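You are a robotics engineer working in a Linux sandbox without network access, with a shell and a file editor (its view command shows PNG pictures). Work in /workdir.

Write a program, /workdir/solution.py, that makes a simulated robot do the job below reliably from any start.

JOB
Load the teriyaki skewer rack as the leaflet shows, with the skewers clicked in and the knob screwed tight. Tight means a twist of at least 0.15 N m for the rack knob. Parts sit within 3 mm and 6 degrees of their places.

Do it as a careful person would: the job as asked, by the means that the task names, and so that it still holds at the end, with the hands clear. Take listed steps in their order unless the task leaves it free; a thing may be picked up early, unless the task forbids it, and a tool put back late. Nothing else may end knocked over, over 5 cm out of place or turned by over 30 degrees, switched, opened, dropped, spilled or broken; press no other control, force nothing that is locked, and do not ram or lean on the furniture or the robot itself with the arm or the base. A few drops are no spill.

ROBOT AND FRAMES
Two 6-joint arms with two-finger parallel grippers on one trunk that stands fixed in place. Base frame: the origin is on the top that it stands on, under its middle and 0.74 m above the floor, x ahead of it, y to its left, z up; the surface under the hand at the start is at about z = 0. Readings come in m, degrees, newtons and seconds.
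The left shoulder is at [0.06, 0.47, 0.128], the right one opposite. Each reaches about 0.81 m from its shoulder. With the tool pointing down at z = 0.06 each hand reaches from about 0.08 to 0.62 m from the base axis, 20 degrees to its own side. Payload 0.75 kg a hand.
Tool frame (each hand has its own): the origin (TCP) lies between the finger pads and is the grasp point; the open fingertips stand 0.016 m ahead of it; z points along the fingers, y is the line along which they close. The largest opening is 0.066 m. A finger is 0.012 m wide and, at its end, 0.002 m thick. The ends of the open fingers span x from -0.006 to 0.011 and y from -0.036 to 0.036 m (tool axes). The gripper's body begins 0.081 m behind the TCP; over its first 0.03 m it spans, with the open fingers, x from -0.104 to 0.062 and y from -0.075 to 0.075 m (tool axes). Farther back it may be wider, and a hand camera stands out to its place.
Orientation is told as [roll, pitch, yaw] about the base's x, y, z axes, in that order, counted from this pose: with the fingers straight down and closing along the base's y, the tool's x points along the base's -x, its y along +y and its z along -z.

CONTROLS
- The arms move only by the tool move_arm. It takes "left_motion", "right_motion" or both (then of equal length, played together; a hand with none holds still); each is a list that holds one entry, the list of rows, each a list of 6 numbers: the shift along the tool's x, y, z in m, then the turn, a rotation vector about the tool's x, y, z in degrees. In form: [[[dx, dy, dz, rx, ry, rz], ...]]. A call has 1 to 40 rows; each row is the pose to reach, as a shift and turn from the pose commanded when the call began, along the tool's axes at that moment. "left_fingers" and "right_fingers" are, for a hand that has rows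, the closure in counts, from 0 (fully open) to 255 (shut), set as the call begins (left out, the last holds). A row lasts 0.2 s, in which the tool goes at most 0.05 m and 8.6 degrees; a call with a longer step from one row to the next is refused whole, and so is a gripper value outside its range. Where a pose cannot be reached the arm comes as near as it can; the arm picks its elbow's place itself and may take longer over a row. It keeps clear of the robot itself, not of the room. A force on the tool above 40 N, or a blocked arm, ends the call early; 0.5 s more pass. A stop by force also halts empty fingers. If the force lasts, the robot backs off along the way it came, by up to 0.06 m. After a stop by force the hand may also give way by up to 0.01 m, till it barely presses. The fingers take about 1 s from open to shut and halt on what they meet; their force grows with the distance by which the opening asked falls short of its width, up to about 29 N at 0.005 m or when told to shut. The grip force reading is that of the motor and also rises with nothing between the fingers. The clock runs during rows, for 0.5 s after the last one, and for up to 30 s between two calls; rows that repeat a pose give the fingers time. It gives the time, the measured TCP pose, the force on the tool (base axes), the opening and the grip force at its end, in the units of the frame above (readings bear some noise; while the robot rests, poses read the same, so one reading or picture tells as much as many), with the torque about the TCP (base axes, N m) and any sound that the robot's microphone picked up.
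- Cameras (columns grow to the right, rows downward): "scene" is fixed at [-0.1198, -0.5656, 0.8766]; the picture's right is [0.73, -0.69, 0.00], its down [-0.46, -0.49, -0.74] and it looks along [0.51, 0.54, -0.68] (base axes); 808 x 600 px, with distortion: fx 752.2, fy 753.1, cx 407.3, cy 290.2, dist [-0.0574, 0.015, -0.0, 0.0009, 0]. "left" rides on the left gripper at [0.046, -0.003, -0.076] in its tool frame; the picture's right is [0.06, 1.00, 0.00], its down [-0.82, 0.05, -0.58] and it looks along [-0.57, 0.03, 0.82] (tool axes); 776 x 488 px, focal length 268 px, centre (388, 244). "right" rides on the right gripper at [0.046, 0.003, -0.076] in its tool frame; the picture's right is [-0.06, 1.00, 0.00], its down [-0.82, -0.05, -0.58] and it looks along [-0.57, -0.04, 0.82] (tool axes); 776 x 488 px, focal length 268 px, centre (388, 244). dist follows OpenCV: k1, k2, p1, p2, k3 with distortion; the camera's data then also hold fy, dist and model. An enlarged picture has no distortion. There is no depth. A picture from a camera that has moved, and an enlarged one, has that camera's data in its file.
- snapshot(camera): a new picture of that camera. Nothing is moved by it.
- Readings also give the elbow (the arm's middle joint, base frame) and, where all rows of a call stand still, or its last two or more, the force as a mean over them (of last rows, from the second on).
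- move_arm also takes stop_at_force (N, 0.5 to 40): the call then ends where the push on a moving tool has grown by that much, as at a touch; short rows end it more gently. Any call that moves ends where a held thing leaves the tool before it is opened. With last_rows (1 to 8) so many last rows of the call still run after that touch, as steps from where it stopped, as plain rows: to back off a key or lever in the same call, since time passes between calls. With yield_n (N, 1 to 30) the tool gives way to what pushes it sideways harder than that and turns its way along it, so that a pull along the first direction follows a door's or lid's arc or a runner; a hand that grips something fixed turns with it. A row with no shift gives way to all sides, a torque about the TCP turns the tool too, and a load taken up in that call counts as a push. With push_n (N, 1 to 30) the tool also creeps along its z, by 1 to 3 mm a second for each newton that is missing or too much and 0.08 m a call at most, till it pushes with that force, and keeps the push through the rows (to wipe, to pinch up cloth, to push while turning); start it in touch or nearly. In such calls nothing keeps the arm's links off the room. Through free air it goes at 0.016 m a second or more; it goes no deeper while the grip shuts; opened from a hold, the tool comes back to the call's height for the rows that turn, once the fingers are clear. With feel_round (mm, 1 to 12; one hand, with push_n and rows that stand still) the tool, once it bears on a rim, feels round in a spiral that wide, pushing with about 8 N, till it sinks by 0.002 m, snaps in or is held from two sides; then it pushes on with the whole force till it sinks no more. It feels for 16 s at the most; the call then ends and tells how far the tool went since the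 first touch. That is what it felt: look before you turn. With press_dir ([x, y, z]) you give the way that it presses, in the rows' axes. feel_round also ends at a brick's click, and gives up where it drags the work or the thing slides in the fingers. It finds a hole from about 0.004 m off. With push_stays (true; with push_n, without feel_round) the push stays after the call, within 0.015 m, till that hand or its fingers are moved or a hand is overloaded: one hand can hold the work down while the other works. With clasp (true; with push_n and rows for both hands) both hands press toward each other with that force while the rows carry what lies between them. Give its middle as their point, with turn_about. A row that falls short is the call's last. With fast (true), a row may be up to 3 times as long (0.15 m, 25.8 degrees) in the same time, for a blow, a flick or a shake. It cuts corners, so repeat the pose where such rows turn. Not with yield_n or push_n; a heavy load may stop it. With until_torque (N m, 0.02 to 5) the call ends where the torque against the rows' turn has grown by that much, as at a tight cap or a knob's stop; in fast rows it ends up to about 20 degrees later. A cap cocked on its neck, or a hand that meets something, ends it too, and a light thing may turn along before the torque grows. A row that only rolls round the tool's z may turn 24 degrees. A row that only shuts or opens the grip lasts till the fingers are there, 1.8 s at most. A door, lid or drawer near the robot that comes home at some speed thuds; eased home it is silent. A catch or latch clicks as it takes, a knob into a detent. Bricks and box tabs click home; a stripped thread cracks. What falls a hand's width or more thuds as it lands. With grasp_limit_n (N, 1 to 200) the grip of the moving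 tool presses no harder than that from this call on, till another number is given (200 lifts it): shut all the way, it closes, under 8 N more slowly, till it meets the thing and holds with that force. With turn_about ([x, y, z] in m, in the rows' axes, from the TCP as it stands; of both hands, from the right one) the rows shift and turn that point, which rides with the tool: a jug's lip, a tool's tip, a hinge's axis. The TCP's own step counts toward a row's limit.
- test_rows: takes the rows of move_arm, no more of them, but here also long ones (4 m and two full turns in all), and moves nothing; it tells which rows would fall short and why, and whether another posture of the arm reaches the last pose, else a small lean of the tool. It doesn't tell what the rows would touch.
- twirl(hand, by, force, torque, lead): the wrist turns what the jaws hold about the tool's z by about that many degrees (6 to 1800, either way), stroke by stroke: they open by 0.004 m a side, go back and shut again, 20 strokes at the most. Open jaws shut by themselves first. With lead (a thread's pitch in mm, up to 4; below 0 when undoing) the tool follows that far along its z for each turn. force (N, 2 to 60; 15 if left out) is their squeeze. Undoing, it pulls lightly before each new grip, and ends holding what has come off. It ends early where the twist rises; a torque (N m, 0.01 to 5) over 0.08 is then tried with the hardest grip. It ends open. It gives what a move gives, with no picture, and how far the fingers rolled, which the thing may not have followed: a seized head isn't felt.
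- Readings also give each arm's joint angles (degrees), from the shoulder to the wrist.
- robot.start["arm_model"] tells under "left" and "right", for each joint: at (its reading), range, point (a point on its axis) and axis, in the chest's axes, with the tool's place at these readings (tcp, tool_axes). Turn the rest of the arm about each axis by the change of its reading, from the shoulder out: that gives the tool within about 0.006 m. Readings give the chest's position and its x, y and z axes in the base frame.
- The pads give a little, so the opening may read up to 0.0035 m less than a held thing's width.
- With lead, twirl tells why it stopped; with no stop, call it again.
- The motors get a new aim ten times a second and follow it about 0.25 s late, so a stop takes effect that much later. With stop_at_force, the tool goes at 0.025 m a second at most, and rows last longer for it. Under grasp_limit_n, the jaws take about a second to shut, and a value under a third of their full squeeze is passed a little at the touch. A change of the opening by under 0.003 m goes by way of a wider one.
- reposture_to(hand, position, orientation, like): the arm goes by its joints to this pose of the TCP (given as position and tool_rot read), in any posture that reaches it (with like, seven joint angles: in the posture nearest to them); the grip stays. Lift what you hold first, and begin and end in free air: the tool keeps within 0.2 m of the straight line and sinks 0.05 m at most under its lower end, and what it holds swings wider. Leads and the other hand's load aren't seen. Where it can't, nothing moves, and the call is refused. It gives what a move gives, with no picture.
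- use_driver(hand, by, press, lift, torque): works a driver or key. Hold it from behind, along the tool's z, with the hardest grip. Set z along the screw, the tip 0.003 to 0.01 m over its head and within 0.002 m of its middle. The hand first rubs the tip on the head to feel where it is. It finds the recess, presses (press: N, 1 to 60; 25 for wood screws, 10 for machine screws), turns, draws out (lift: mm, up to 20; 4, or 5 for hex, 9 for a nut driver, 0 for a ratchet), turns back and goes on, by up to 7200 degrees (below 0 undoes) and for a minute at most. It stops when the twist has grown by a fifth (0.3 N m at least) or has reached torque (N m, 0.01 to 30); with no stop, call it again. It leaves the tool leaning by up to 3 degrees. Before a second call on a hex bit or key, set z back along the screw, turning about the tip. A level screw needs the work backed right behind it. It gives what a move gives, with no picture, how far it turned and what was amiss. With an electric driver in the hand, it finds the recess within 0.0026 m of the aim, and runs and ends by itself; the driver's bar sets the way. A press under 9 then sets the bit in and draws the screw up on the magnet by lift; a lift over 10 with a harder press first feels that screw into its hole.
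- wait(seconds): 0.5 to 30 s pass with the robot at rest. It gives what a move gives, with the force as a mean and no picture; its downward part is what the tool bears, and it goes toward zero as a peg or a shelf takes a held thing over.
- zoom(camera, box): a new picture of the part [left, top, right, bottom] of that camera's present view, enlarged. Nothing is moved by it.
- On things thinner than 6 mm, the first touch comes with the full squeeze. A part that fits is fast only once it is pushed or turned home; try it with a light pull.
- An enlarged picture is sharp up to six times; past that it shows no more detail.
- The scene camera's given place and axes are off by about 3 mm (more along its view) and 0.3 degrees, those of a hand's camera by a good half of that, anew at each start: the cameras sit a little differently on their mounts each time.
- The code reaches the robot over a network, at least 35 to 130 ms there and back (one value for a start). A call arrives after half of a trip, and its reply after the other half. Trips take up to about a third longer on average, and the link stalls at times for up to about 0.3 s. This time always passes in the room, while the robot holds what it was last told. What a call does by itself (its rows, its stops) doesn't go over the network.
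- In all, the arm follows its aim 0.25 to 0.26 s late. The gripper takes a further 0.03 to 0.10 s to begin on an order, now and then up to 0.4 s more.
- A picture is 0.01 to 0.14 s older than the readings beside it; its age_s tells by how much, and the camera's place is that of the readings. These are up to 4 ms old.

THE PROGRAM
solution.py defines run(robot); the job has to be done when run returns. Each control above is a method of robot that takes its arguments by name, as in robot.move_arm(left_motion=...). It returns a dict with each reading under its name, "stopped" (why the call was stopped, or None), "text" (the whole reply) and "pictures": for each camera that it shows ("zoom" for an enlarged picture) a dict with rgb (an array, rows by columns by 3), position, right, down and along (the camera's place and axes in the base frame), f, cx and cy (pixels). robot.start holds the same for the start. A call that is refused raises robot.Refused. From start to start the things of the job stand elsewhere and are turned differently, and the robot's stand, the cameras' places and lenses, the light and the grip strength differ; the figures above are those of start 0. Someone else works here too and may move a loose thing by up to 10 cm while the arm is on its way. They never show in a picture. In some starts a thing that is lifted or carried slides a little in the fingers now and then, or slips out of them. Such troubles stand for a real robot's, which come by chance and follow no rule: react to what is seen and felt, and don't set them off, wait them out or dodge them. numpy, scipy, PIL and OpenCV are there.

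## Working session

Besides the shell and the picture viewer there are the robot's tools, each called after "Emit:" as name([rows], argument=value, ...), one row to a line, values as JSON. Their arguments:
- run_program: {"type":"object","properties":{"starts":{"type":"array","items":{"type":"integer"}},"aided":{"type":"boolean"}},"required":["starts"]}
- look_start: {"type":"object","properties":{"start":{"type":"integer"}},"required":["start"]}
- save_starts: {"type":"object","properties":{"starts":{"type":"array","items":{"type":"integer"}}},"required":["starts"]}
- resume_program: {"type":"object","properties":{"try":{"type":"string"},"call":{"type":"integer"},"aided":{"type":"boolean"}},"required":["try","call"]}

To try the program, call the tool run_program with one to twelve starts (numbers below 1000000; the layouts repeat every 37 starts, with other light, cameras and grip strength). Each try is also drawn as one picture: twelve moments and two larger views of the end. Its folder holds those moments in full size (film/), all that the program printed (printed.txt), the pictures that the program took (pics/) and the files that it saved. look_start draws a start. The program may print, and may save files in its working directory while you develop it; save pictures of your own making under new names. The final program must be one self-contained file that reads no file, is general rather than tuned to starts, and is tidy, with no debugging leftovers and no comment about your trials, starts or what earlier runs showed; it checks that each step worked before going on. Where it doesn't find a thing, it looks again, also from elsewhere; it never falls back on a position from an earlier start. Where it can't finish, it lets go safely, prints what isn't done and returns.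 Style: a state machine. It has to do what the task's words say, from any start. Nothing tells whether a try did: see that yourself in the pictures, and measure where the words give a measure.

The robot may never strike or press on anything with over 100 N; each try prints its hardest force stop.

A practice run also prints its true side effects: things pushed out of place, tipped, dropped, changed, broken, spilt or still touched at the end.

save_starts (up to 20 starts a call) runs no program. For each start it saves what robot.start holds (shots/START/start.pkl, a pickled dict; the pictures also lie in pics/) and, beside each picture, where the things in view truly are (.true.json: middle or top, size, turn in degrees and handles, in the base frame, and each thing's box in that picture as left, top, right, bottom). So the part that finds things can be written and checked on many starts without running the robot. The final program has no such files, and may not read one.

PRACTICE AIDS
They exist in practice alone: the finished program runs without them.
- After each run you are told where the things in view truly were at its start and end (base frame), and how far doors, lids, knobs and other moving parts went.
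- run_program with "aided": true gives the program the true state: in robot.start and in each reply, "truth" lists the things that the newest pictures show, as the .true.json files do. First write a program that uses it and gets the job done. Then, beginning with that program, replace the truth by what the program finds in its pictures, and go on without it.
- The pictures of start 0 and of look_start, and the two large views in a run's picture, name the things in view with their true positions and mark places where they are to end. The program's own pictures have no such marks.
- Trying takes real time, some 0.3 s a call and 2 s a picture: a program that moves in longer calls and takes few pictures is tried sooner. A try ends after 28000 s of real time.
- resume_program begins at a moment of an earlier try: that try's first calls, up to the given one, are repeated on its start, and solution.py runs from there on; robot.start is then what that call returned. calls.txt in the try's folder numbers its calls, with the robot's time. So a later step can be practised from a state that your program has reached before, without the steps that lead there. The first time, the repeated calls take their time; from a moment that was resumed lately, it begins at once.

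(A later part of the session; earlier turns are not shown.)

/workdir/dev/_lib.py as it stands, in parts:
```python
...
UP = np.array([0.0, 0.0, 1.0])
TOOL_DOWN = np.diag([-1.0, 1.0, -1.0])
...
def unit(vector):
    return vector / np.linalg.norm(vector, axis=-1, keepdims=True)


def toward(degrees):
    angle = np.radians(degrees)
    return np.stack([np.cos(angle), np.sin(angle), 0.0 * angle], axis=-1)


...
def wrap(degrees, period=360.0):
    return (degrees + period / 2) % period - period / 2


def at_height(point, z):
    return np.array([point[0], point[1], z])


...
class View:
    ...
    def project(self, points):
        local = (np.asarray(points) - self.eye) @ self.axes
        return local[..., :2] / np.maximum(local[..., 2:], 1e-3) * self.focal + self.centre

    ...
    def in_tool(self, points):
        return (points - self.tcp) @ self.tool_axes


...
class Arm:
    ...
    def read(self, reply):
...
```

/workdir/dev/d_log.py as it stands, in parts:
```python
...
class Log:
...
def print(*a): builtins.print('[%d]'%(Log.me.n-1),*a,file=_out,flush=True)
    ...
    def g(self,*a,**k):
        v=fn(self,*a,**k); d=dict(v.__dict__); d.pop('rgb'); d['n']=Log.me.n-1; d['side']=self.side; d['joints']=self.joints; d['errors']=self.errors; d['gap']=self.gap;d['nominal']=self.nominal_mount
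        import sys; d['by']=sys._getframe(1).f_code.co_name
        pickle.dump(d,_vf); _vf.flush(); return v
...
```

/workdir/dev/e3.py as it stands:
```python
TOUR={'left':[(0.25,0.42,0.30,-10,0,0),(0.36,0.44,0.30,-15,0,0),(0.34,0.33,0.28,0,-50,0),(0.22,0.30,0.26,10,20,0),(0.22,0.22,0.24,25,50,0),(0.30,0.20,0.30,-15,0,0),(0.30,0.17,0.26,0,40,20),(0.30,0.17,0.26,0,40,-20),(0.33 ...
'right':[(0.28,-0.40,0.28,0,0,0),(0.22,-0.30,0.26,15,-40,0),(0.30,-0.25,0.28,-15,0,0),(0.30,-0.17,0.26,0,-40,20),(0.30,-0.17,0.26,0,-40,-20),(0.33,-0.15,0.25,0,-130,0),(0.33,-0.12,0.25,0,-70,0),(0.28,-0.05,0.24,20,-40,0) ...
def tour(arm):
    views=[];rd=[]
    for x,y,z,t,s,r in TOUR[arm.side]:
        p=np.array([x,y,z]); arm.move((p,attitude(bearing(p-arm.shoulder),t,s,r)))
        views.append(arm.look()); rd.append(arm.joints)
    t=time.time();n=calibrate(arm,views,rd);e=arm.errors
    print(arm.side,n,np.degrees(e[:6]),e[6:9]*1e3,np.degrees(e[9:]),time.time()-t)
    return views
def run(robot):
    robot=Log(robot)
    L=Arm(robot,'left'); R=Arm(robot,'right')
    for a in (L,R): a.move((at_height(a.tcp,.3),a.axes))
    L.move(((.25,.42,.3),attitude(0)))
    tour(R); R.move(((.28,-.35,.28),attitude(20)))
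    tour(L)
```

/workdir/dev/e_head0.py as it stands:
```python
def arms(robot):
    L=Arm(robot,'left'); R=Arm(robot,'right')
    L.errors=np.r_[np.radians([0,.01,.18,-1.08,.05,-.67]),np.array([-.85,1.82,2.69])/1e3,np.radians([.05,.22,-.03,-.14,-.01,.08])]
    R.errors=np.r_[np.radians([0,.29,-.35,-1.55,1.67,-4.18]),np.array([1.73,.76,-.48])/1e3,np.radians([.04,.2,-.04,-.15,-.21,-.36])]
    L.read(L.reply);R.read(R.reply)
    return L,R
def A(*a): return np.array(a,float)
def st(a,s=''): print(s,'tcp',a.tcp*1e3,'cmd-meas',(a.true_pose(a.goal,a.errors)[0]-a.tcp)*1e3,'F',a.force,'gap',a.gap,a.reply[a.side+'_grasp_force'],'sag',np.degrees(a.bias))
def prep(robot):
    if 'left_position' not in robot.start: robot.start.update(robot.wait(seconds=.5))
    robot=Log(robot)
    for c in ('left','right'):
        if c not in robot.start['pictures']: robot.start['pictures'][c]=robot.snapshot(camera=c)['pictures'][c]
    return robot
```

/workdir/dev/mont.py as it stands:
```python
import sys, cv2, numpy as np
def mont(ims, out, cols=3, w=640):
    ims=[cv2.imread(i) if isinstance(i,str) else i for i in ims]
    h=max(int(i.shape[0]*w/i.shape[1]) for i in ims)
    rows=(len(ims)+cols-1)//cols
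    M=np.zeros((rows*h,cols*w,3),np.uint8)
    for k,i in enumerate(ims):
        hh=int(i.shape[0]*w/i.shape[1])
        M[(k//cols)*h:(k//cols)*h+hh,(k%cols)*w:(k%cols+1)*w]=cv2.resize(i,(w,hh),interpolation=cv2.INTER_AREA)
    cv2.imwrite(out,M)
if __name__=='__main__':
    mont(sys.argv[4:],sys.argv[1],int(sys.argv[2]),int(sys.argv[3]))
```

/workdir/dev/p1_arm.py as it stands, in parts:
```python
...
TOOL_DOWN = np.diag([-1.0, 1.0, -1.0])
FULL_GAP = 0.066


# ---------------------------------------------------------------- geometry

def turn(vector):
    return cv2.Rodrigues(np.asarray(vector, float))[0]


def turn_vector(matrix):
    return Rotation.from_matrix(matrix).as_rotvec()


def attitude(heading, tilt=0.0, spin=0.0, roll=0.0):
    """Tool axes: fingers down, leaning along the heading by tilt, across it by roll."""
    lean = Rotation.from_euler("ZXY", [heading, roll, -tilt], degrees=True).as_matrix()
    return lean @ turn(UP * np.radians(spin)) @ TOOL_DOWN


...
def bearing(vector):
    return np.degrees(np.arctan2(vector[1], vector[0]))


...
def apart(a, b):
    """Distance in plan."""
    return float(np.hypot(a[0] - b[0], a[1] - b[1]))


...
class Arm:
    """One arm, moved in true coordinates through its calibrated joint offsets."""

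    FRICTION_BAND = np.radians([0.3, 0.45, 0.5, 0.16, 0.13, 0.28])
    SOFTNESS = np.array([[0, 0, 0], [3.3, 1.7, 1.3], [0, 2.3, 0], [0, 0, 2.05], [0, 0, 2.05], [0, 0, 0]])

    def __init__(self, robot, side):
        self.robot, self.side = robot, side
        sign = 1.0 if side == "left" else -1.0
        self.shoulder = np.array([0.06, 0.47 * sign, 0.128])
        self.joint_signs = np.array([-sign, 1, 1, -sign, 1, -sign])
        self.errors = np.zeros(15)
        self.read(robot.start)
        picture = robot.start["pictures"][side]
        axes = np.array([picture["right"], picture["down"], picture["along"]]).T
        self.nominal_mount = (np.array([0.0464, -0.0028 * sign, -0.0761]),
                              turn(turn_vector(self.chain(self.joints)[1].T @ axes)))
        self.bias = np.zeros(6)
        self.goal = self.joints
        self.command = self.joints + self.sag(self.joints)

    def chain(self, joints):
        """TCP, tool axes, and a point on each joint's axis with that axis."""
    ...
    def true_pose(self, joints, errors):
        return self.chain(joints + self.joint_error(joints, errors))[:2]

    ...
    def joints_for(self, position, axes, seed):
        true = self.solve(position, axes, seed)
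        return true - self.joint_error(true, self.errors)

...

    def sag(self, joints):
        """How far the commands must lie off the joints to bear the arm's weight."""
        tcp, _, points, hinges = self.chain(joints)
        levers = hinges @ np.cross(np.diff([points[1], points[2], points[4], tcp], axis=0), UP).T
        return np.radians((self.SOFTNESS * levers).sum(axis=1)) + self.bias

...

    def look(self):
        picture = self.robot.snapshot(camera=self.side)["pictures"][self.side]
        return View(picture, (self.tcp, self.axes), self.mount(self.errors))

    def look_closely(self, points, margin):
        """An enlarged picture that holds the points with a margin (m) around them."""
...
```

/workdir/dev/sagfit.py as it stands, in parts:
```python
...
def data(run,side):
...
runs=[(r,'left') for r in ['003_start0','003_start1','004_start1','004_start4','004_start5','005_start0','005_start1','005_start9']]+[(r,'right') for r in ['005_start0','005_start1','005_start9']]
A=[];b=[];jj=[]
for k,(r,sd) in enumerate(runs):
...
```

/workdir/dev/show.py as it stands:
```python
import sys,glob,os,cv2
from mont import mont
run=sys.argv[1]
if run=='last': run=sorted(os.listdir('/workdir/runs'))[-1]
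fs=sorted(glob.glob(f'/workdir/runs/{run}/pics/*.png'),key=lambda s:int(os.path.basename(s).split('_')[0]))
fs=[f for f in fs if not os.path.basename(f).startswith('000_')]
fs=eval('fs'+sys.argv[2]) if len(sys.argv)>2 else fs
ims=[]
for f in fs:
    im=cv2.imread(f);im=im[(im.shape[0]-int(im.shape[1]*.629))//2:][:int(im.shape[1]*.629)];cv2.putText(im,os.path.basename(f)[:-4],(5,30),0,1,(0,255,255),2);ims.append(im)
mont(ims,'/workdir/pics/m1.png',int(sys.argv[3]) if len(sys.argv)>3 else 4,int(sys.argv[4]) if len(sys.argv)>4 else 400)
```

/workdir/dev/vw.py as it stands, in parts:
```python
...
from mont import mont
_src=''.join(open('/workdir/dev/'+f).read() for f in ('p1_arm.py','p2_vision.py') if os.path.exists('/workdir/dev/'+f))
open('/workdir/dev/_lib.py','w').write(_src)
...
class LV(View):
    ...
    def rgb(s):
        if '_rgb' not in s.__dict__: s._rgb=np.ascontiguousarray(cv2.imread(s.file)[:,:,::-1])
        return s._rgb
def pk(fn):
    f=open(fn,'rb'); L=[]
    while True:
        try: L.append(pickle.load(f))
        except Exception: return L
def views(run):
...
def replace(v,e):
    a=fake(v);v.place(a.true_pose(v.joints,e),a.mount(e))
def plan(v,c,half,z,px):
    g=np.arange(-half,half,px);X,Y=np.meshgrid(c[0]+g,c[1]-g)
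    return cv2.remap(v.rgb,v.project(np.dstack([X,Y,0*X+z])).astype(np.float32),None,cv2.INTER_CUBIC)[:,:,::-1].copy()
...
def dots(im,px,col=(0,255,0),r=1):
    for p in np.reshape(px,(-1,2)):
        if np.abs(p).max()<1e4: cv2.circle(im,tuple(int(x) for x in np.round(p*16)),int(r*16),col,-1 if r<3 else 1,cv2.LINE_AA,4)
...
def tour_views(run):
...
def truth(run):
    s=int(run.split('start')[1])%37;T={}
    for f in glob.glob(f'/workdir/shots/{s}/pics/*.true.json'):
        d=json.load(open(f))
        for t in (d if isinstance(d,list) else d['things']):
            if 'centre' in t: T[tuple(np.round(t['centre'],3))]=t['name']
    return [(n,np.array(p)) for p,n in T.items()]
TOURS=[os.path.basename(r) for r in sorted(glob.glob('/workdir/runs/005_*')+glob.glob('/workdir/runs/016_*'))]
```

```bash
cd /workdir/dev; cat ../runs/017_start0/out.txt | sed 's/ sag.*//' | grep -v '\] 0.1' ; python3 show.py last '[2:]' 8 248
```

```text
[0]   >> start None ['2.86 times; it has an f, cx and cy of its own']
[6] bore [245.61 -29.12  29.5 ] 0.27790403366088867
[8] bore [245.83 -29.35  29.5 ] 0.21719351410865784
[14]  tcp [248.07 -30.15  35.12] cmd-meas [-1.28  1.21 -6.12] F [ 1.  -1.4  2.2] gap 0.0654 0.2
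[16]  tcp [247.59 -30.04  33.13] cmd-meas [-0.8   1.1  -4.13] F [ 0.53 -0.66  1.95] gap 0.0412 10.6
[18]  tcp [299.11 141.53 228.87] cmd-meas [1.39 1.57 1.13] F [ 2.7 -4.5  2.2] gap 0.0404 11.3
[19] held [0.27 0.63 0.  ] 0.3701211214065552
[29]  tcp [301.48 143.79 133.9 ] cmd-meas [-0.17 -0.47  1.1 ] F [0.19 0.29 1.21] gap 0.0502 0.1
[43]  tcp [317.42 -34.12  35.08] cmd-meas [-0.69  1.16 -6.08] F [ 1.6 -1.4  1.5] gap 0.0658 0.0
[45]  tcp [316.33 -33.52  31.99] cmd-meas [ 0.4   0.55 -2.99] F [ 0.32 -1.03  1.9 ] gap 0.0374 11.3
[47]  tcp [299.6  143.21 228.49] cmd-meas [ 0.9  -0.11  1.51] F [ 2.  -5.1  0.6] gap 0.0374 10.8
[57]  tcp [300.48 143.69 134.2 ] cmd-meas [-0.26 -1.19  0.8 ] F [ 0.02 -1.29  1.67] gap 0.0471 0.0
[69]  tcp [391.55 -36.83  47.33] cmd-meas [-0.88  0.83 -7.33] F [ 1.3 -1.7  2.4] gap 0.0661 0.1
[71]  tcp [391.56 -36.42  45.14] cmd-meas [-0.89  0.43 -5.14] F [-0.07  0.35  2.02] gap 0.038 10.6
[73]  tcp [300.71 142.11 229.08] cmd-meas [-0.21  0.99  0.92] F [ 3.5 -5.4  2.9] gap 0.038 10.4
[86]  tcp [300.67 144.6  133.09] cmd-meas [ 0.16 -1.04  1.91] F [-0.18  0.35  1.26] gap 0.048 0.0
```

View /workdir/pics/m1.png

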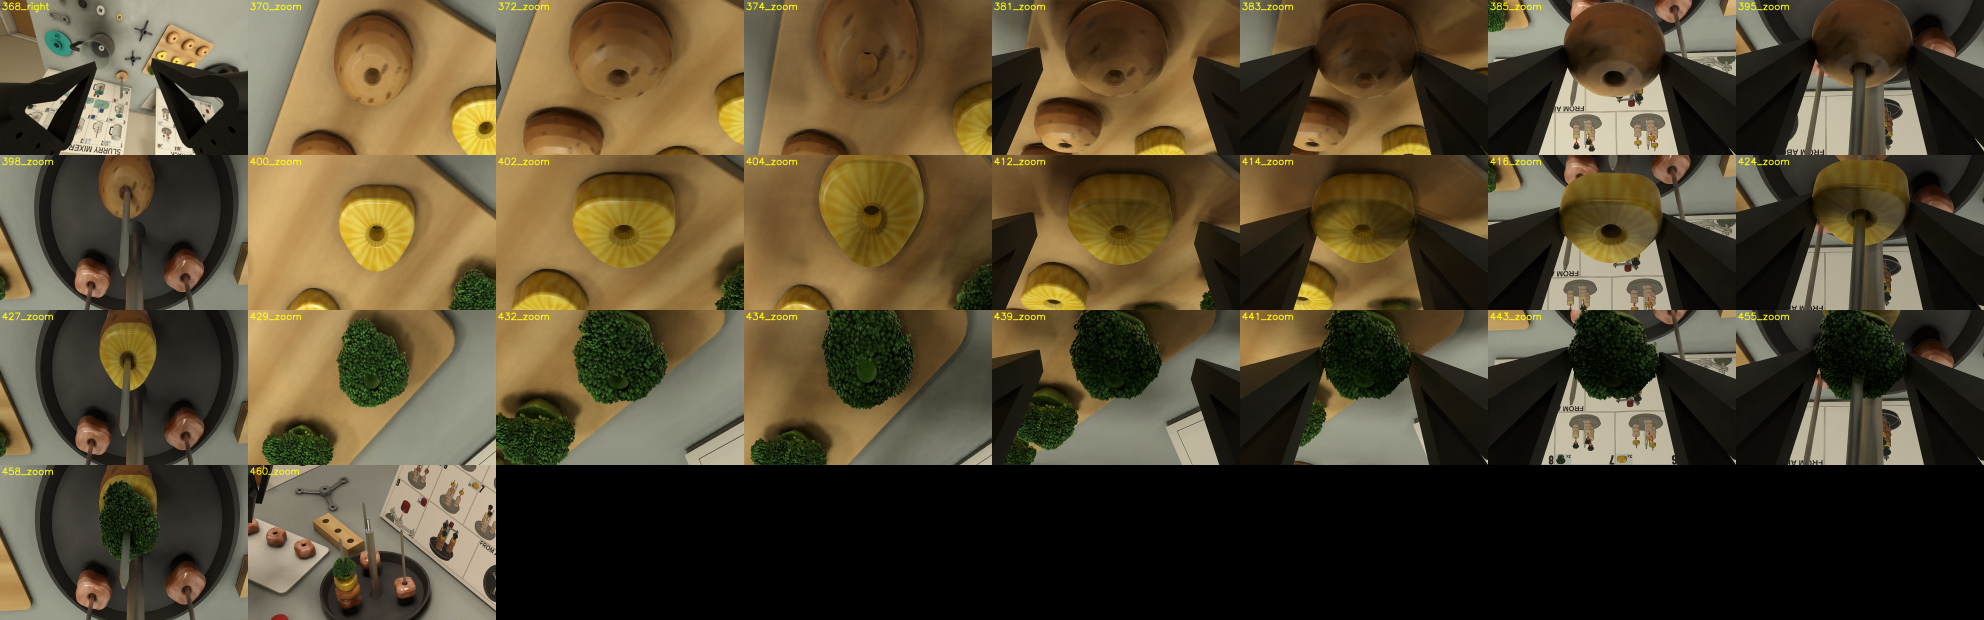

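```bash
cd /workdir/dev; grep -E 'bore|held' ../runs/017_start0/out.txt; cat > t2.py <<'E'
from vw import *
V=views('017_start0');P=[(.2457,-.0292,.0295),(.317,-.0335,.0235),(.391,-.0365,.0455)];ims=[]
for k,p in enumerate(P):
    W=V[8*k:8*k+8];p=np.array(p)
    for i,v in enumerate(W[:6]):
        q=p if i<5 else v.tcp+v.tool_axes@W[4].in_tool(p)
        im=plan(v,q,.028,q[2],.000175).astype(float);im*=110/im[100:220,100:220].max(axis=2).mean();im=im.clip(0,255).astype(np.uint8);dots(im,[160,160],(255,0,255),2);ims.append(im)
mont(ims,'../pics/m1.png',6,320)
E
python3 t2.py
```

```text
[6] bore [245.61 -29.12  29.5 ] 0.27790403366088867
[8] bore [245.83 -29.35  29.5 ] 0.21719351410865784
[19] held [0.27 0.63 0.  ] 0.3701211214065552
[35] bore [310.08 -27.16  23.5 ] 0.15067367255687714
[37] bore [318.21 -33.35  23.5 ] 0.13752977550029755
[48] held [1.06 0.29 0.  ] 0.15807583928108215
[63] bore [394.64 -41.3   45.5 ] 0.1234821304678917
[65] bore [396.84 -38.74  45.5 ] 0.12908878922462463
[74] held [3.8  3.08 0.  ] 0.11093386262655258
warning 28 27
```

View /workdir/pics/m1.png

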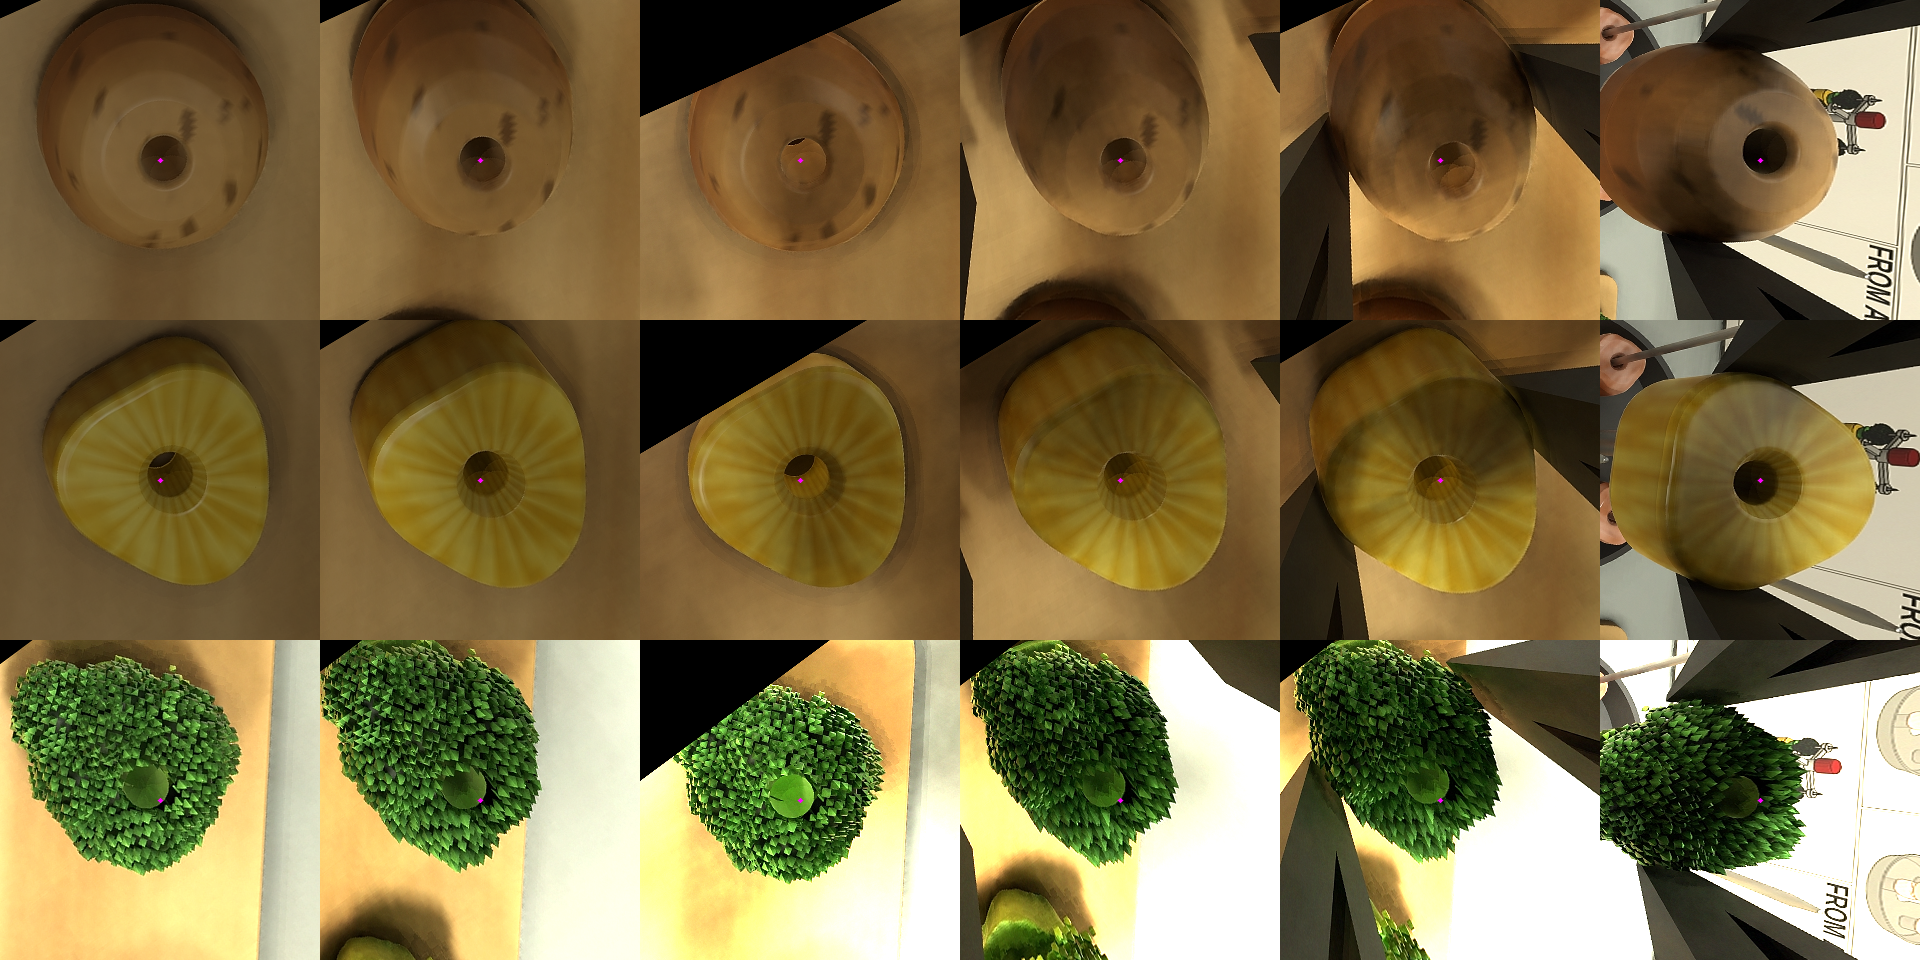

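```bash
cd /workdir/dev; cat > t3.py <<'E'
from vw import *
from collections import defaultdict
S=defaultdict(list)
def cast(V):
    px=np.concatenate([v.rgb[:160:4,::4].reshape(-1,3) for v in V]).astype(float)
    px=px[(px.min(1)>.72*px.max(1))&(px.min(1)>70)&(px.max(1)<235)]
    c=np.median(px/px.mean(1,keepdims=True),axis=0);return c
for r in TOURS:
    V=tour_views(r);T=truth(r)
    for side in('left','right'):
        W=[v for v in V if v.side==side];c=cast(W);print(r[4:],side,c,end='; ')
        for v in W:
            for n,p in T:
                if n.split()[0] not in('chicken','mushroom','pineapple','broccoli'): continue
                for nn,q in [(n,p+toward(np.arange(0,360,20))*.011+UP*.008)]+([('wood',at_height(p,.01)+[.034,0,0]+toward(np.arange(0,360,20))*.003)] if 'mush' in n else []):
                    px=v.project(q-[.001,.001,.001])
                    if px.min()<2 or px[:,0].max()>774 or px[:,1].max()>165 or unit(v.eye-p)[2]<.85: continue
                    col=cv2.remap(v.rgb,px[None].astype(np.float32),None,cv2.INTER_LINEAR)/c
                    h=cv2.cvtColor(col.astype(np.float32),cv2.COLOR_RGB2HSV)[0];h[:,0]=wrap(h[:,0]);S[nn].append(np.median(h,axis=0))
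    print()
for n,x in S.items():
    x=np.array(x);print(n,len(x));print(np.percentile(x,[0,2,10,50,90,98,100],axis=0).T)
E
python3 t3.py
```

```text
start0 left [1.03 1.04 0.93]; start0 right [1.05 1.03 0.92]; 
start1 left [1.06 1.02 0.92]; start1 right [1.07 1.02 0.91]; 
start9 left [1.08 1.02 0.9 ]; start9 right [1.09 1.02 0.89]; 
start2 left [1.04 1.03 0.93]; start2 right [1.04 1.02 0.93]; 
start3 left [1.09 1.01 0.91]; start3 right [1.08 1.02 0.9 ]; 
start41 left [0.96 1.04 1.  ]; start41 right [1.07 1.01 0.92]; 
start42 left [1.03 1.02 0.94]; start42 right [1.04 1.01 0.95]; 
start43 left [1.04 1.02 0.93]; start43 right [1.04 1.03 0.94]; 
start44 left [1.09 1.01 0.9 ]; start44 right [1.09 1.03 0.88]; 
start45 left [1.05 1.01 0.93]; start45 right [1.07 1.02 0.91]; 
start47 left [1.03 1.02 0.95]; start47 right [1.04 1.02 0.93]; 
start48 left [1.08 1.02 0.91]; start48 right [1.09 1.01 0.9 ]; 
chicken chunk 254
[[ 11.59  12.85  14.6   16.28  17.65  18.42  19.96]
 [  0.16   0.22   0.26   0.34   0.41   0.45   0.49]
 [124.35 134.22 145.64 182.68 220.93 236.36 243.59]]
mushroom cap 135
[[ 29.97  30.61  31.31  32.47  38.08  86.01 103.06]
 [  0.08   0.12   0.33   0.45   0.54   0.57   0.61]
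 [138.15 152.34 178.57 210.25 236.02 247.97 248.3 ]]
wood 182
[[ 27.57  28.9   29.98  31.44  33.65  78.63  93.41]
 [  0.11   0.16   0.29   0.39   0.47   0.51   0.54]
 [106.73 128.77 148.06 190.89 222.06 247.51 248.3 ]]
pineapple chunk 163
[[-144.58   42.12   44.79   46.91   61.43   75.56  106.11]
 [   0.07    0.11    0.27    0.53    0.65    0.69    0.7 ]
 [ 154.64  173.12  188.5   223.81  244.37  249.58  287.23]]
broccoli crown 84
[[ 75.1   86.    90.27  94.41  98.19  99.84 100.  ]
 [  0.48   0.5    0.53   0.58   0.61   0.65   0.68]
 [ 43.65  49.29  55.46  68.47  97.81 120.34 132.43]]
```

Emit:
save_starts(starts=[37,38,39,40,46,74,75,76,77,78,79,80,81,82,83,84,85,111,112,113])

```text
shots/37: start.pkl, pics/000_scene.true.json, pics/000_right.true.json, pics/000_left.true.json
shots/38: start.pkl, pics/000_scene.true.json, pics/000_right.true.json, pics/000_left.true.json
shots/39: start.pkl, pics/000_scene.true.json, pics/000_right.true.json, pics/000_left.true.json
shots/40: start.pkl, pics/000_scene.true.json, pics/000_right.true.json, pics/000_left.true.json
shots/46: start.pkl, pics/000_scene.true.json, pics/000_right.true.json, pics/000_left.true.json
shots/74: start.pkl, pics/000_scene.true.json, pics/000_right.true.json, pics/000_left.true.json
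shots/75: start.pkl, pics/000_scene.true.json, pics/000_right.true.json, pics/000_left.true.json
shots/76: start.pkl, pics/000_scene.true.json, pics/000_right.true.json, pics/000_left.true.json
shots/77: start.pkl, pics/000_scene.true.json, pics/000_right.true.json, pics/000_left.true.json
shots/78: start.pkl, pics/000_scene.true.json, pics/000_right.true.json, pics/000_left.true.json
shots/79: start.pkl, pics/000_scene.true.json, pics/000_right.true.json, pics/000_left.true.json
shots/80: start.pkl, pics/000_scene.true.json, pics/000_right.true.json, pics/000_left.true.json
shots/81: start.pkl, pics/000_scene.true.json, pics/000_right.true.json, pics/000_left.true.json
shots/82: start.pkl, pics/000_scene.true.json, pics/000_right.true.json, pics/000_left.true.json
shots/83: start.pkl, pics/000_scene.true.json, pics/000_right.true.json, pics/000_left.true.json
shots/84: start.pkl, pics/000_scene.true.json, pics/000_right.true.json, pics/000_left.true.json
shots/85: start.pkl, pics/000_scene.true.json, pics/000_right.true.json, pics/000_left.true.json
shots/111: start.pkl, pics/000_scene.true.json, pics/000_right.true.json, pics/000_left.true.json
shots/112: start.pkl, pics/000_scene.true.json, pics/000_right.true.json, pics/000_left.true.json
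shots/113: start.pkl, pics/000_scene.true.json, pics/000_right.true.json, pics/000_left.true.json
```

Emit:
save_starts(starts=[41,42,43,44,45,47,48,114,115,116,117,118,119,120,121,122,148,149,150,151])

```text
shots/41: start.pkl, pics/000_scene.true.json, pics/000_right.true.json, pics/000_left.true.json
shots/42: start.pkl, pics/000_scene.true.json, pics/000_right.true.json, pics/000_left.true.json
shots/43: start.pkl, pics/000_scene.true.json, pics/000_right.true.json, pics/000_left.true.json
shots/44: start.pkl, pics/000_scene.true.json, pics/000_right.true.json, pics/000_left.true.json
shots/45: start.pkl, pics/000_scene.true.json, pics/000_right.true.json, pics/000_left.true.json
shots/47: start.pkl, pics/000_scene.true.json, pics/000_right.true.json, pics/000_left.true.json
shots/48: start.pkl, pics/000_scene.true.json, pics/000_right.true.json, pics/000_left.true.json
shots/114: start.pkl, pics/000_scene.true.json, pics/000_right.true.json, pics/000_left.true.json
shots/115: start.pkl, pics/000_scene.true.json, pics/000_right.true.json, pics/000_left.true.json
shots/116: start.pkl, pics/000_scene.true.json, pics/000_right.true.json, pics/000_left.true.json
shots/117: start.pkl, pics/000_scene.true.json, pics/000_right.true.json, pics/000_left.true.json
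shots/118: start.pkl, pics/000_scene.true.json, pics/000_right.true.json, pics/000_left.true.json
shots/119: start.pkl, pics/000_scene.true.json, pics/000_right.true.json, pics/000_left.true.json
shots/120: start.pkl, pics/000_scene.true.json, pics/000_right.true.json, pics/000_left.true.json
shots/121: start.pkl, pics/000_scene.true.json, pics/000_right.true.json, pics/000_left.true.json
shots/122: start.pkl, pics/000_scene.true.json, pics/000_right.true.json, pics/000_left.true.json
shots/148: start.pkl, pics/000_scene.true.json, pics/000_right.true.json, pics/000_left.true.json
shots/149: start.pkl, pics/000_scene.true.json, pics/000_right.true.json, pics/000_left.true.json
shots/150: start.pkl, pics/000_scene.true.json, pics/000_right.true.json, pics/000_left.true.json
shots/151: start.pkl, pics/000_scene.true.json, pics/000_right.true.json, pics/000_left.true.json
```

```bash
cd /workdir/dev; cat > t4.py <<'E'
from vw import *
R=[]
for d in sorted(os.listdir('../shots'),key=int):
    for s in('left','right'):
        f=f'../shots/{d}/pics/000_{s}.png';im=cv2.imread(f);g=cv2.cvtColor(im,cv2.COLOR_BGR2GRAY).astype(np.float32)
        gm=lambda x:np.percentile(np.hypot(cv2.Sobel(x,-1,1,0),cv2.Sobel(x,-1,0,1)),99.8)
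        R.append((d+s[0],np.percentile(g[:160],75),gm(g)/gm(cv2.GaussianBlur(g,(0,0),2)),np.median(abs(cv2.Laplacian(g[:160],-1))),f))
ims=[]
for k,sg,n in[(1,-1,5),(1,1,3),(2,1,2),(3,-1,2)]:
    Q=sorted(R,key=lambda r:sg*r[k]);print([(q[0],round(float(q[k]),2)) for q in Q[:9]],Q[len(Q)//2][k])
    for q in Q[:n]:
        im=cv2.imread(q[4]);cv2.putText(im,q[0],(5,470),0,1.5,(0,255,255),3);ims.append(im)
mont(ims,'../pics/m1.png',4,440)
E
python3 t4.py
```

```text
[('121l', 251.0), ('44r', 227.0), ('120l', 222.0), ('84l', 212.0), ('148l', 211.0), ('2l', 209.0), ('10l', 205.0), ('83l', 204.0), ('8l', 203.0)] 168.0
[('149r', 117.0), ('113r', 119.0), ('37r', 120.0), ('75r', 120.0), ('114r', 121.0), ('111r', 122.0), ('45r', 125.0), ('9r', 126.0), ('80r', 128.0)] 168.0
[('3r', 1.88), ('41r', 1.93), ('46l', 1.95), ('111l', 1.95), ('115r', 2.01), ('8l', 2.02), ('47l', 2.05), ('120l', 2.06), ('83l', 2.06)] 2.5876176
[('38l', 4.0), ('42r', 4.0), ('48r', 4.0), ('85l', 4.0), ('116l', 4.0), ('148l', 4.0), ('150l', 4.0), ('0l', 3.0), ('0r', 3.0)] 3.0
```

View /workdir/pics/m1.png

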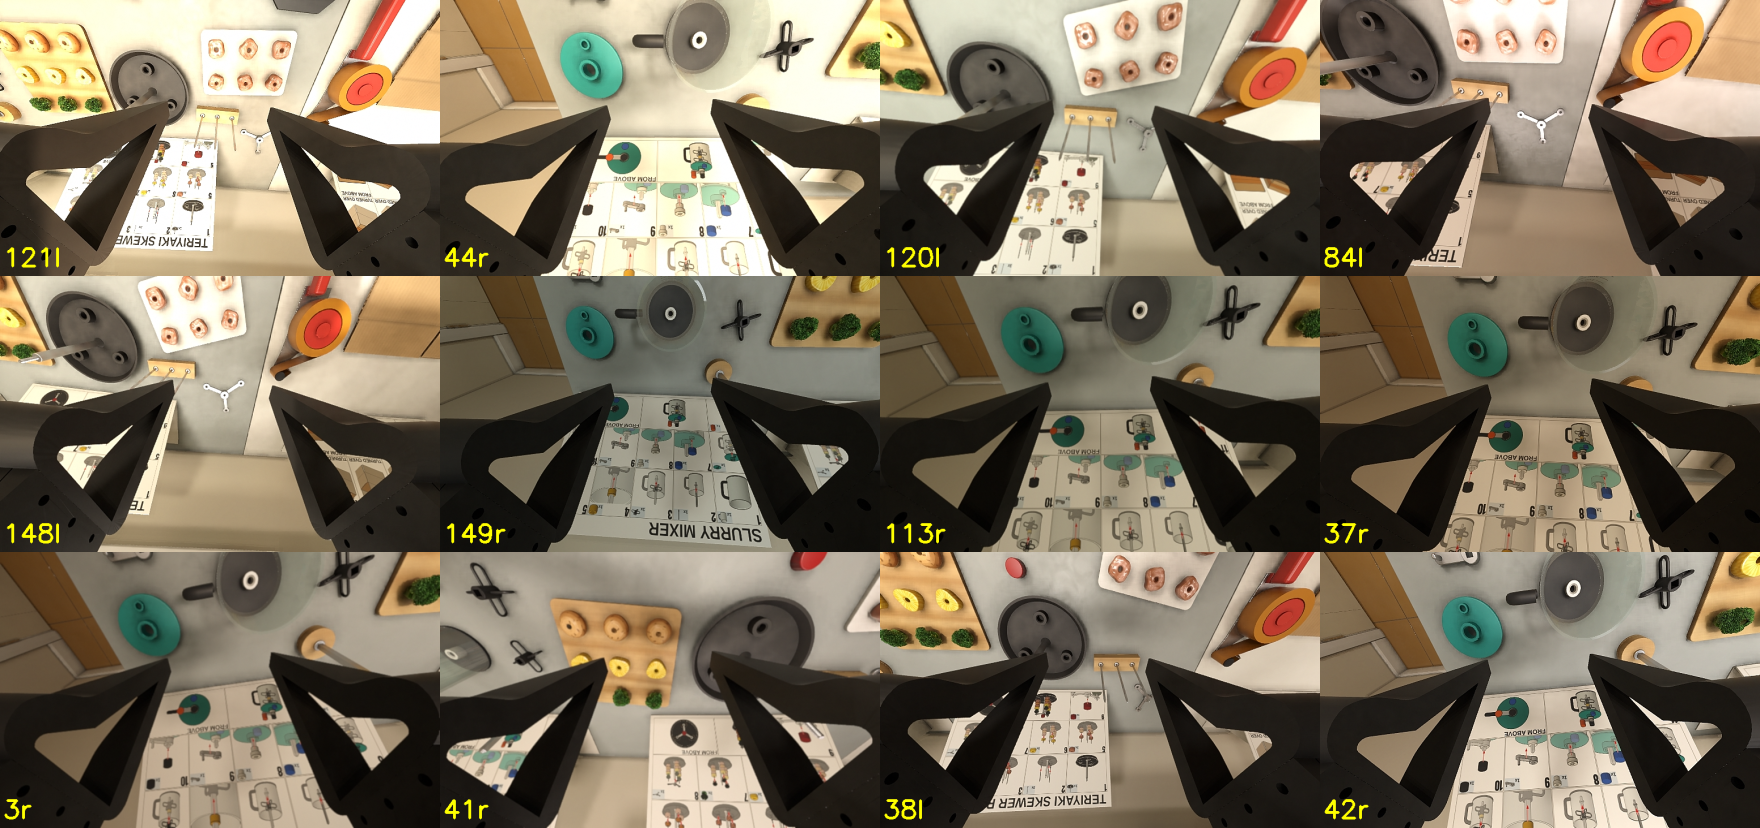

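```bash
cd /workdir/dev; python3 - <<'E'
s=open('sagfit.py').read()
s=s[:s.index("A=[];b=[]")]+'''
runs+=[(r,sd) for r in TOURS[3:] for sd in('left','right')]
A=[];b=[];jj=[];kk=[]
N=19
for k,(r,sd) in enumerate(runs):
    for E,s,Ji,lev in data(r,sd):
        for j in range(6):
            if np.isnan(s[j]): continue
            x=np.zeros(N+3*len(runs));x[j]=s[j];x[N+3*k:N+3+3*k]=-Ji[j]
            if j==1: x[6:9]=lev[0,1],lev[1,1]-lev[0,1],lev[2,1]-lev[1,1]
            if j==2: x[9:11]=lev[1,2],lev[2,2]-lev[1,2]
            if j==3: x[11]=lev[2,3]
            if j==4: x[12]=lev[2,4]
            x[13+j]=s[j]*abs(x[6:13]@[3.3,1.7,1.3,2.3,0,2.05,2.05])
            A.append(x);b.append(E[j]);jj.append(j);kk.append(k)
A=np.array(A);b=np.array(b);jj=np.array(jj);kk=np.array(kk);x=np.linalg.lstsq(A,b)[0]
print('band',x[:6],x[13:19],'sh',x[6:9],'el',x[9:11],'w',x[11:13]);print(x[N:].reshape(-1,3).mean(0));print([((A@x-b)[jj==j].std().round(2)) for j in range(6)])
for j in range(6): print(j,np.array([((b-A@x)*A[:,j])[(jj==j)&(kk==k)].mean() for k in range(len(runs))]).std().round(2))
'''
open('sagfit2.py','w').write(s)
E
python3 sagfit2.py; python3 - <<'E'
from vw import *
L=pk('../runs/017_start0/log.pkl');z=0
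for n,name,kw,d,dt in L[:46]:
    if name=='move_arm':
        rows=np.array(kw['left_motion'][0]);R=Rotation.from_euler("xyz", d["left_tool_rot"], degrees=True).as_matrix() @ TOOL_DOWN
        z=z+R@rows[-1][:3]*1e3
        print(n,len(rows),R@rows[-1][:3]*1e3,np.array(d['left_position'])*1e3,d['left_joint angles'],d['left_wrist_force'])
E
```

```text
band [0.29 0.22 0.6  0.19 0.1  0.35] [-0.    0.41 -0.14 -0.02  0.31 -0.  ] sh [-3.07 -2.04 -1.01] el [-2.09 -0.23] w [-1.94 -1.79]
[ 0.69 -0.33  6.14]
[np.float64(0.19), np.float64(0.15), np.float64(0.21), np.float64(0.16), np.float64(0.18), np.float64(0.21)]
0 0.1
1 0.08
2 0.12
3 nan
4 0.06
5 0.08
3 8 [-176.96  -11.03   -5.24] [231.7  25.8 229.2] [69.4, 9.5, 0.0, 80.0, -1.3, 70.7, -0.8] [3.1, -6.8, 2.9]
5 6 [   3.95  -17.72 -157.46] [238.    6.9  82.7] [69.4, 18.8, 0.0, 95.2, -1.4, 45.7, -0.1] [0.0, -1.4, 2.2]
7 4 [ 23.62 -64.56   7.05] [259.4 -52.5  82.6] [69.4, 30.3, 0.0, 76.6, -1.0, 52.7, -0.8] [-3.0, 7.5, -1.3]
9 3 [ -9.97  27.47 -23.3 ] [250.5 -29.9  51.8] [69.4, 28.2, 0.0, 86.4, -1.0, 45.5, -0.8] [2.8, -8.0, -1.1]
10 2 [-0.12  0.56  1.63] [250.3 -28.6  52.1] [69.4, 27.9, 0.0, 86.7, -1.0, 45.5, -0.8] [2.0, -7.0, -2.1]
11 2 [-0.07 -2.07  4.09] [250.9 -28.   53.7] [69.4, 27.8, 0.0, 86.7, -1.4, 45.6, -0.7] [1.8, -3.6, -1.5]
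12 2 [-1.   -1.43  0.89] [250.  -30.1  55.4] [69.4, 27.6, 0.0, 86.7, -0.7, 45.2, -0.7] [0.3, -4.3, -1.9]
13 2 [-0.61  4.29 -4.5 ] [250.1 -27.5  54.6] [69.4, 27.6, 0.0, 86.7, -1.4, 45.9, -0.7] [1.5, -4.3, -1.7]
14 5 [  1.19   0.01 -31.92] [250.8 -30.3  35.7] [69.5, 29.2, 0.0, 88.2, -1.4, 41.8, -0.6] [1.0, -1.4, 2.2]
16 1 [0. 0. 0.] [250.3 -30.2  33.7] [69.5, 29.3, 0.0, 88.5, -1.3, 41.4, -0.5] [1.2, -2.0, 2.5]
18 23 [-124.32  137.37  202.74] [302.6 142.4 230.7] [61.5, 0.3, 0.0, 91.7, -17.1, 75.7, 52.8] [2.7, -4.5, 2.2]
20 2 [  2.05  -1.29 -25.83] [303.8 143.8 211.5] [61.1, 0.2, 0.0, 95.4, -17.2, 71.8, 53.5] [2.2, -2.0, 2.3]
21 2 [ 1.98 -2.32  5.97] [304.8 143.9 212.1] [61.0, 0.4, 0.0, 95.2, -17.2, 72.0, 53.9] [-1.7, 4.6, -1.9]
22 5 [ -4.66   0.6  -17.93] [304.7 144.  199.4] [61.0, 0.6, 0.0, 97.4, -17.4, 69.7, 54.4] [-0.1, 0.1, 1.1]
23 3 [-0.27 -0.16 -8.01] [304.8 143.4 191.8] [61.0, 0.9, 0.0, 98.5, -17.6, 68.2, 54.5] [1.6, -0.2, 2.9]
24 4 [  0.91   0.73 -10.01] [304.8 142.9 181.9] [61.0, 1.2, 0.0, 100.0, -17.8, 66.4, 55.0] [0.3, -0.9, 3.1]
25 5 [  0.6    0.53 -15.02] [304.2 143.9 166.7] [61.0, 1.6, 0.0, 102.4, -18.2, 63.7, 56.0] [0.4, -0.4, 2.1]
26 5 [  0.04   0.13 -15.02] [304.3 143.8 152.2] [61.0, 2.4, 0.0, 104.5, -18.6, 61.0, 56.9] [0.3, -1.1, 2.3]
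27 5 [ -0.69  -0.4  -15.02] [304.9 143.4 137.2] [61.0, 3.4, 0.0, 106.2, -19.2, 58.5, 58.0] [0.8, -0.5, 1.8]
29 1 [0. 0. 0.] [304.8 144.  135.6] [61.0, 3.6, 0.0, 106.2, -19.3, 58.7, 58.3] [-0.6, 0.6, 0.5]
30 8 [  2.17   0.08 106.98] [305.2 144.1 229.9] [60.8, 0.2, 0.0, 91.9, -16.6, 75.4, 52.1] [-0.5, -0.1, -2.9]
32 11 [-109.49  -65.38   -8.01] [292.6  22.1 232.4] [63.0, 14.9, 0.0, 71.9, -1.2, 72.6, -0.3] [-3.8, 6.5, -3.4]
34 7 [  11.78  -12.69 -162.75] [302.5   0.5  78.3] [63.0, 24.6, 0.0, 87.1, -1.0, 47.7, -0.8] [1.1, -1.2, 2.0]
36 4 [ 30.65 -61.08   6.74] [332.  -55.8  77.3] [63.0, 37.5, 0.0, 65.1, -1.1, 57.1, -0.7] [-3.3, 8.3, -1.4]
38 3 [-14.47  25.35 -23.15] [320.  -32.2  44.4] [63.0, 34.5, 0.0, 76.7, -1.3, 49.2, -0.6] [4.5, -7.7, -1.1]
39 2 [0.5  0.14 2.32] [320.1 -32.2  46.1] [63.0, 34.2, 0.0, 77.0, -1.3, 48.8, -0.6] [3.6, -8.0, -1.4]
40 2 [-0.22 -1.57  3.55] [319.  -32.   47.4] [63.0, 34.1, 0.0, 77.0, -1.0, 49.1, -0.6] [1.5, -5.3, -1.2]
41 2 [ 1.97 -0.53  1.3 ] [320.5 -33.3  49.6] [63.0, 33.9, 0.0, 77.0, -1.3, 48.7, -0.7] [2.8, -6.3, -2.8]
42 2 [-3.02  2.21 -6.12] [320.1 -33.2  49.3] [63.0, 33.9, 0.0, 77.1, -1.1, 48.6, -0.6] [2.8, -6.1, -0.5]
43 4 [ -0.49   0.9  -25.15] [320.3 -33.8  35.6] [63.0, 34.9, 0.0, 78.3, -1.1, 46.1, -0.6] [1.6, -1.4, 1.5]
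45 1 [0. 0. 0.] [319.2 -33.2  32.5] [63.0, 35.0, 0.0, 78.6, -0.9, 46.0, -1.1] [0.4, -0.5, 2.9]/workdir/dev/sagfit2.py:41: RuntimeWarning: Mean of empty slice.
  for j in range(6): print(j,np.array([((b-A@x)*A[:,j])[(jj==j)&(kk==k)].mean() for k in range(len(runs))]).std().round(2))
numpy/_core/_methods.py:144: RuntimeWarning: invalid value encountered in scalar divide
  ret = ret.dtype.type(ret / rcount)
```

```bash
cd /workdir/dev; python3 - <<'E'
s=open('p1_arm.py').read()
s=s.replace("    FRICTION_BAND = np.radians([0.3, 0.45, 0.5, 0.16, 0.13, 0.28])\n","    STICTION = np.radians([0.28, 0.22, 0.5, 0.17, 0.1, 0.3])\n    STICTION_BY_LOAD = np.array([0, 0.41, 0, 0, 0.3, 0])\n")
a=s.index("    def sag(self");b=s.index("    def look(self)")
s=s[:a]+'''    def command_for(self, joints, lead=0.0):
        """The command that holds these joints up; a lead of +-1 also overcomes their friction."""
        tcp, _, points, hinges = self.chain(joints)
        levers = hinges @ np.cross(np.diff([points[1], points[2], points[4], tcp], axis=0), UP).T
        sag = np.radians((self.SOFTNESS * levers).sum(axis=1))
        return joints + sag + self.bias + lead * (self.STICTION + self.STICTION_BY_LOAD * np.abs(sag))

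    def rows(self, commands):
        origin, frame = self.chain(self.command)[:2]
        return {self.side + "_motion": [[
            np.r_[(pose[0] - origin) @ frame, np.degrees(turn_vector(frame.T @ pose[1]))].tolist()
            for pose in map(self.chain, commands)]]}

    def play(self, commands, gap=None, **options):
        if gap is not None:
            options[self.side + "_fingers"] = int(round(255 * (1 - min(gap / FULL_GAP, 1))))
        for first in range(0, len(commands), 40):
            batch = commands[first:first + 40]
            self.read(self.robot.move_arm(**self.rows(batch), **options))
            self.command = batch[-1]
            if self.reply["stopped"] or "out of reach" in self.reply["text"]:
                self.bias = np.zeros(6)
                self.command = self.joints if self.reply["stopped"] else self.command_for(self.joints)
                raise Setback(self.reply["stopped"] or "the arm fell short")

    def line(self, start, position, axes, step):
        """Joint values along the straight way from the joints start to a true pose."""
        origin, frame = self.true_pose(start, self.errors)
        swing = turn_vector(frame.T @ axes)
        count = int(max(np.linalg.norm(position - origin) / step, np.degrees(np.linalg.norm(swing)) / 6.5)) + 1
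        way = [start]
        for part in np.arange(1, count + 1) / count:
            way.append(self.joints_for(origin + part * (position - origin), frame @ turn(part * swing), way[-1]))
        return way[1:]

    def move(self, *poses, step=0.03, learn=0.3, **options):
        """Goes straight through true poses and learns a share of the miss that is left at the end."""
        way = [self.joints]
        for position, axes in poses:
            way += self.line(way[-1], np.asarray(position, float), axes, step)
        lead, commands = np.zeros(6), [self.command_for(self.joints)] if len(way) > 3 else []
        for before, joints in zip(way, way[1:]):
            lead = np.clip(lead + 5 * (joints - before) / self.STICTION, -1, 1)
            commands.append(self.command_for(joints, lead))
        self.play(commands + commands[-1:], **options)
        self.bias += learn * np.clip(way[-1] - self.joints, -0.02, 0.02)

    def reaches(self, position, axes):
        return np.linalg.norm(position - 0.2 * axes[:, 2] - self.shoulder) < 0.592

    def heading_to(self, place):
        return bearing(place - self.shoulder)

    def above(self, place, axes, height=TRAVEL_HEIGHT):
        """The pose at a height over a place, drawn in toward the shoulder as far as the reach demands."""
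        position = at_height(place, height)
        while not self.reaches(position, axes):
            position = position - 0.004 * toward(self.heading_to(place))
        return position, axes

    def travel(self, place, axes, height=TRAVEL_HEIGHT, **options):
        """Rises clear of everything and goes over a place, turning the wrist the way that is open."""
        start, end = self.above(self.tcp, self.axes), self.above(place, axes, height)
        poses = [start] if self.tcp[2] < TRAVEL_HEIGHT - 0.008 else []
        spins = [wrap(bearing(frame[:, 1]) - 90 - self.heading_to(position)) for position, frame in (start, end)]
        if abs(spins[0] - spins[1]) > 100:
            middle = (start[0] + end[0]) / 2
            poses.append(self.above(middle, attitude(self.heading_to(middle) + np.mean(spins))))
        self.move(*poses, end, **options)

    def come_down(self, position, axes, tolerance=0.0012):
        """Arrives from above in short steps, so that friction drags the same way all along."""
        for _ in range(4):
            for rise in (0.012, 0.006, 0.002):
                self.move((position + rise * UP, axes), step=0.012, learn=0.5)
            for _ in range(3):
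                if self.tcp[2] > position[2] + 0.0007:
                    self.move((position, axes), learn=0.4)
            if apart(self.tcp, position) < tolerance and abs(self.tcp[2] - position[2]) < 0.0015:
                return

    def grip(self, gap, **options):
        self.play([self.command_for(self.joints)], gap, **options)

'''+s[b:]
s=s.replace("""        self.goal = self.joints
        self.command = self.joints + self.sag(self.joints)
""","""        self.command = self.command_for(self.joints)
        self.cast = np.ones(3)
""")
s=s.replace("FULL_GAP = 0.066\n",'''FULL_GAP = 0.066
TRAVEL_HEIGHT = 0.235


class Setback(Exception):
    """A step did not work out and has to be begun again."""
''')
open('p1_arm.py','w').write(s)
E
cat > e10.py <<'E'
PLACES={'right':[(.25,-.28),(.25,-.1),(.4,-.1)],'left':[(.2,.12),(.37,.13),(.42,.3),(.48,.45),(.3,.42),(.2,.38)]}
def scan(a):
    for p in PLACES[a.side]:
        p=A(*p,.02);a.travel(p,attitude(a.heading_to(p)),.26);a.look_closely(p,.12)
def run(robot):
    robot=Log(robot)
    L=Arm(robot,'left'); R=Arm(robot,'right')
    for a in (L,R): a.move((at_height(a.tcp,.3),a.axes))
    L.move(((.25,.42,.3),attitude(0)))
    tour(R);scan(R); R.move(((.28,-.35,.28),attitude(20)))
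    tour(L);scan(L)
    for r in (.125,.15):
      for t,s in [(15,0),(0,0),(-10,0),(-20,0),(15,-90),(0,-90),(15,-130),(15,-160)]:
        p=at_height(L.shoulder+toward(-10)*r,.022);a=attitude(s-10,t)
        w=L.line(L.joints,at_height(p,.2),a,.03);w2=L.line(w[-1],p,a,.03)
        rep=robot.r.test_rows(**L.rows([w[-1],w2[-1]]));print(r,t,s,{k:v for k,v in rep.items() if k!='text' and v})
E
cat p1_arm.py p2_vision.py d_log.py e_head0.py e3.py e10.py > ../solution.py
python3 - <<'E'
from vw import *
L=pk('../runs/017_start0/log.pkl');D=[]
for n,name,kw,d,dt in L:
    if name=='move_arm': last=d
    if name=='zoom' and kw['camera']=='left':
        R=Rotation.from_euler("xyz", last["left_tool_rot"], degrees=True).as_matrix() @ TOOL_DOWN
        p=d['pictures']['zoom'];D.append((np.array(p['position'])-last['left_position'])@R*1e3)
print(np.mean(D,0),np.std(D,0),p)
E
```

```text
[ 46.78  -4.13 -76.07] [0.58 0.25 0.3 ] {'position': array([0.23, 0.15, 0.29]), 'right': array([ 0.13,  0.99, -0.01]), 'down': array([ 0.56, -0.07,  0.83]), 'along': array([ 0.82, -0.11, -0.56]), 'f': 763.5, 'cx': 405.1, 'cy': 696.1, 'age_s': 0.02}
```

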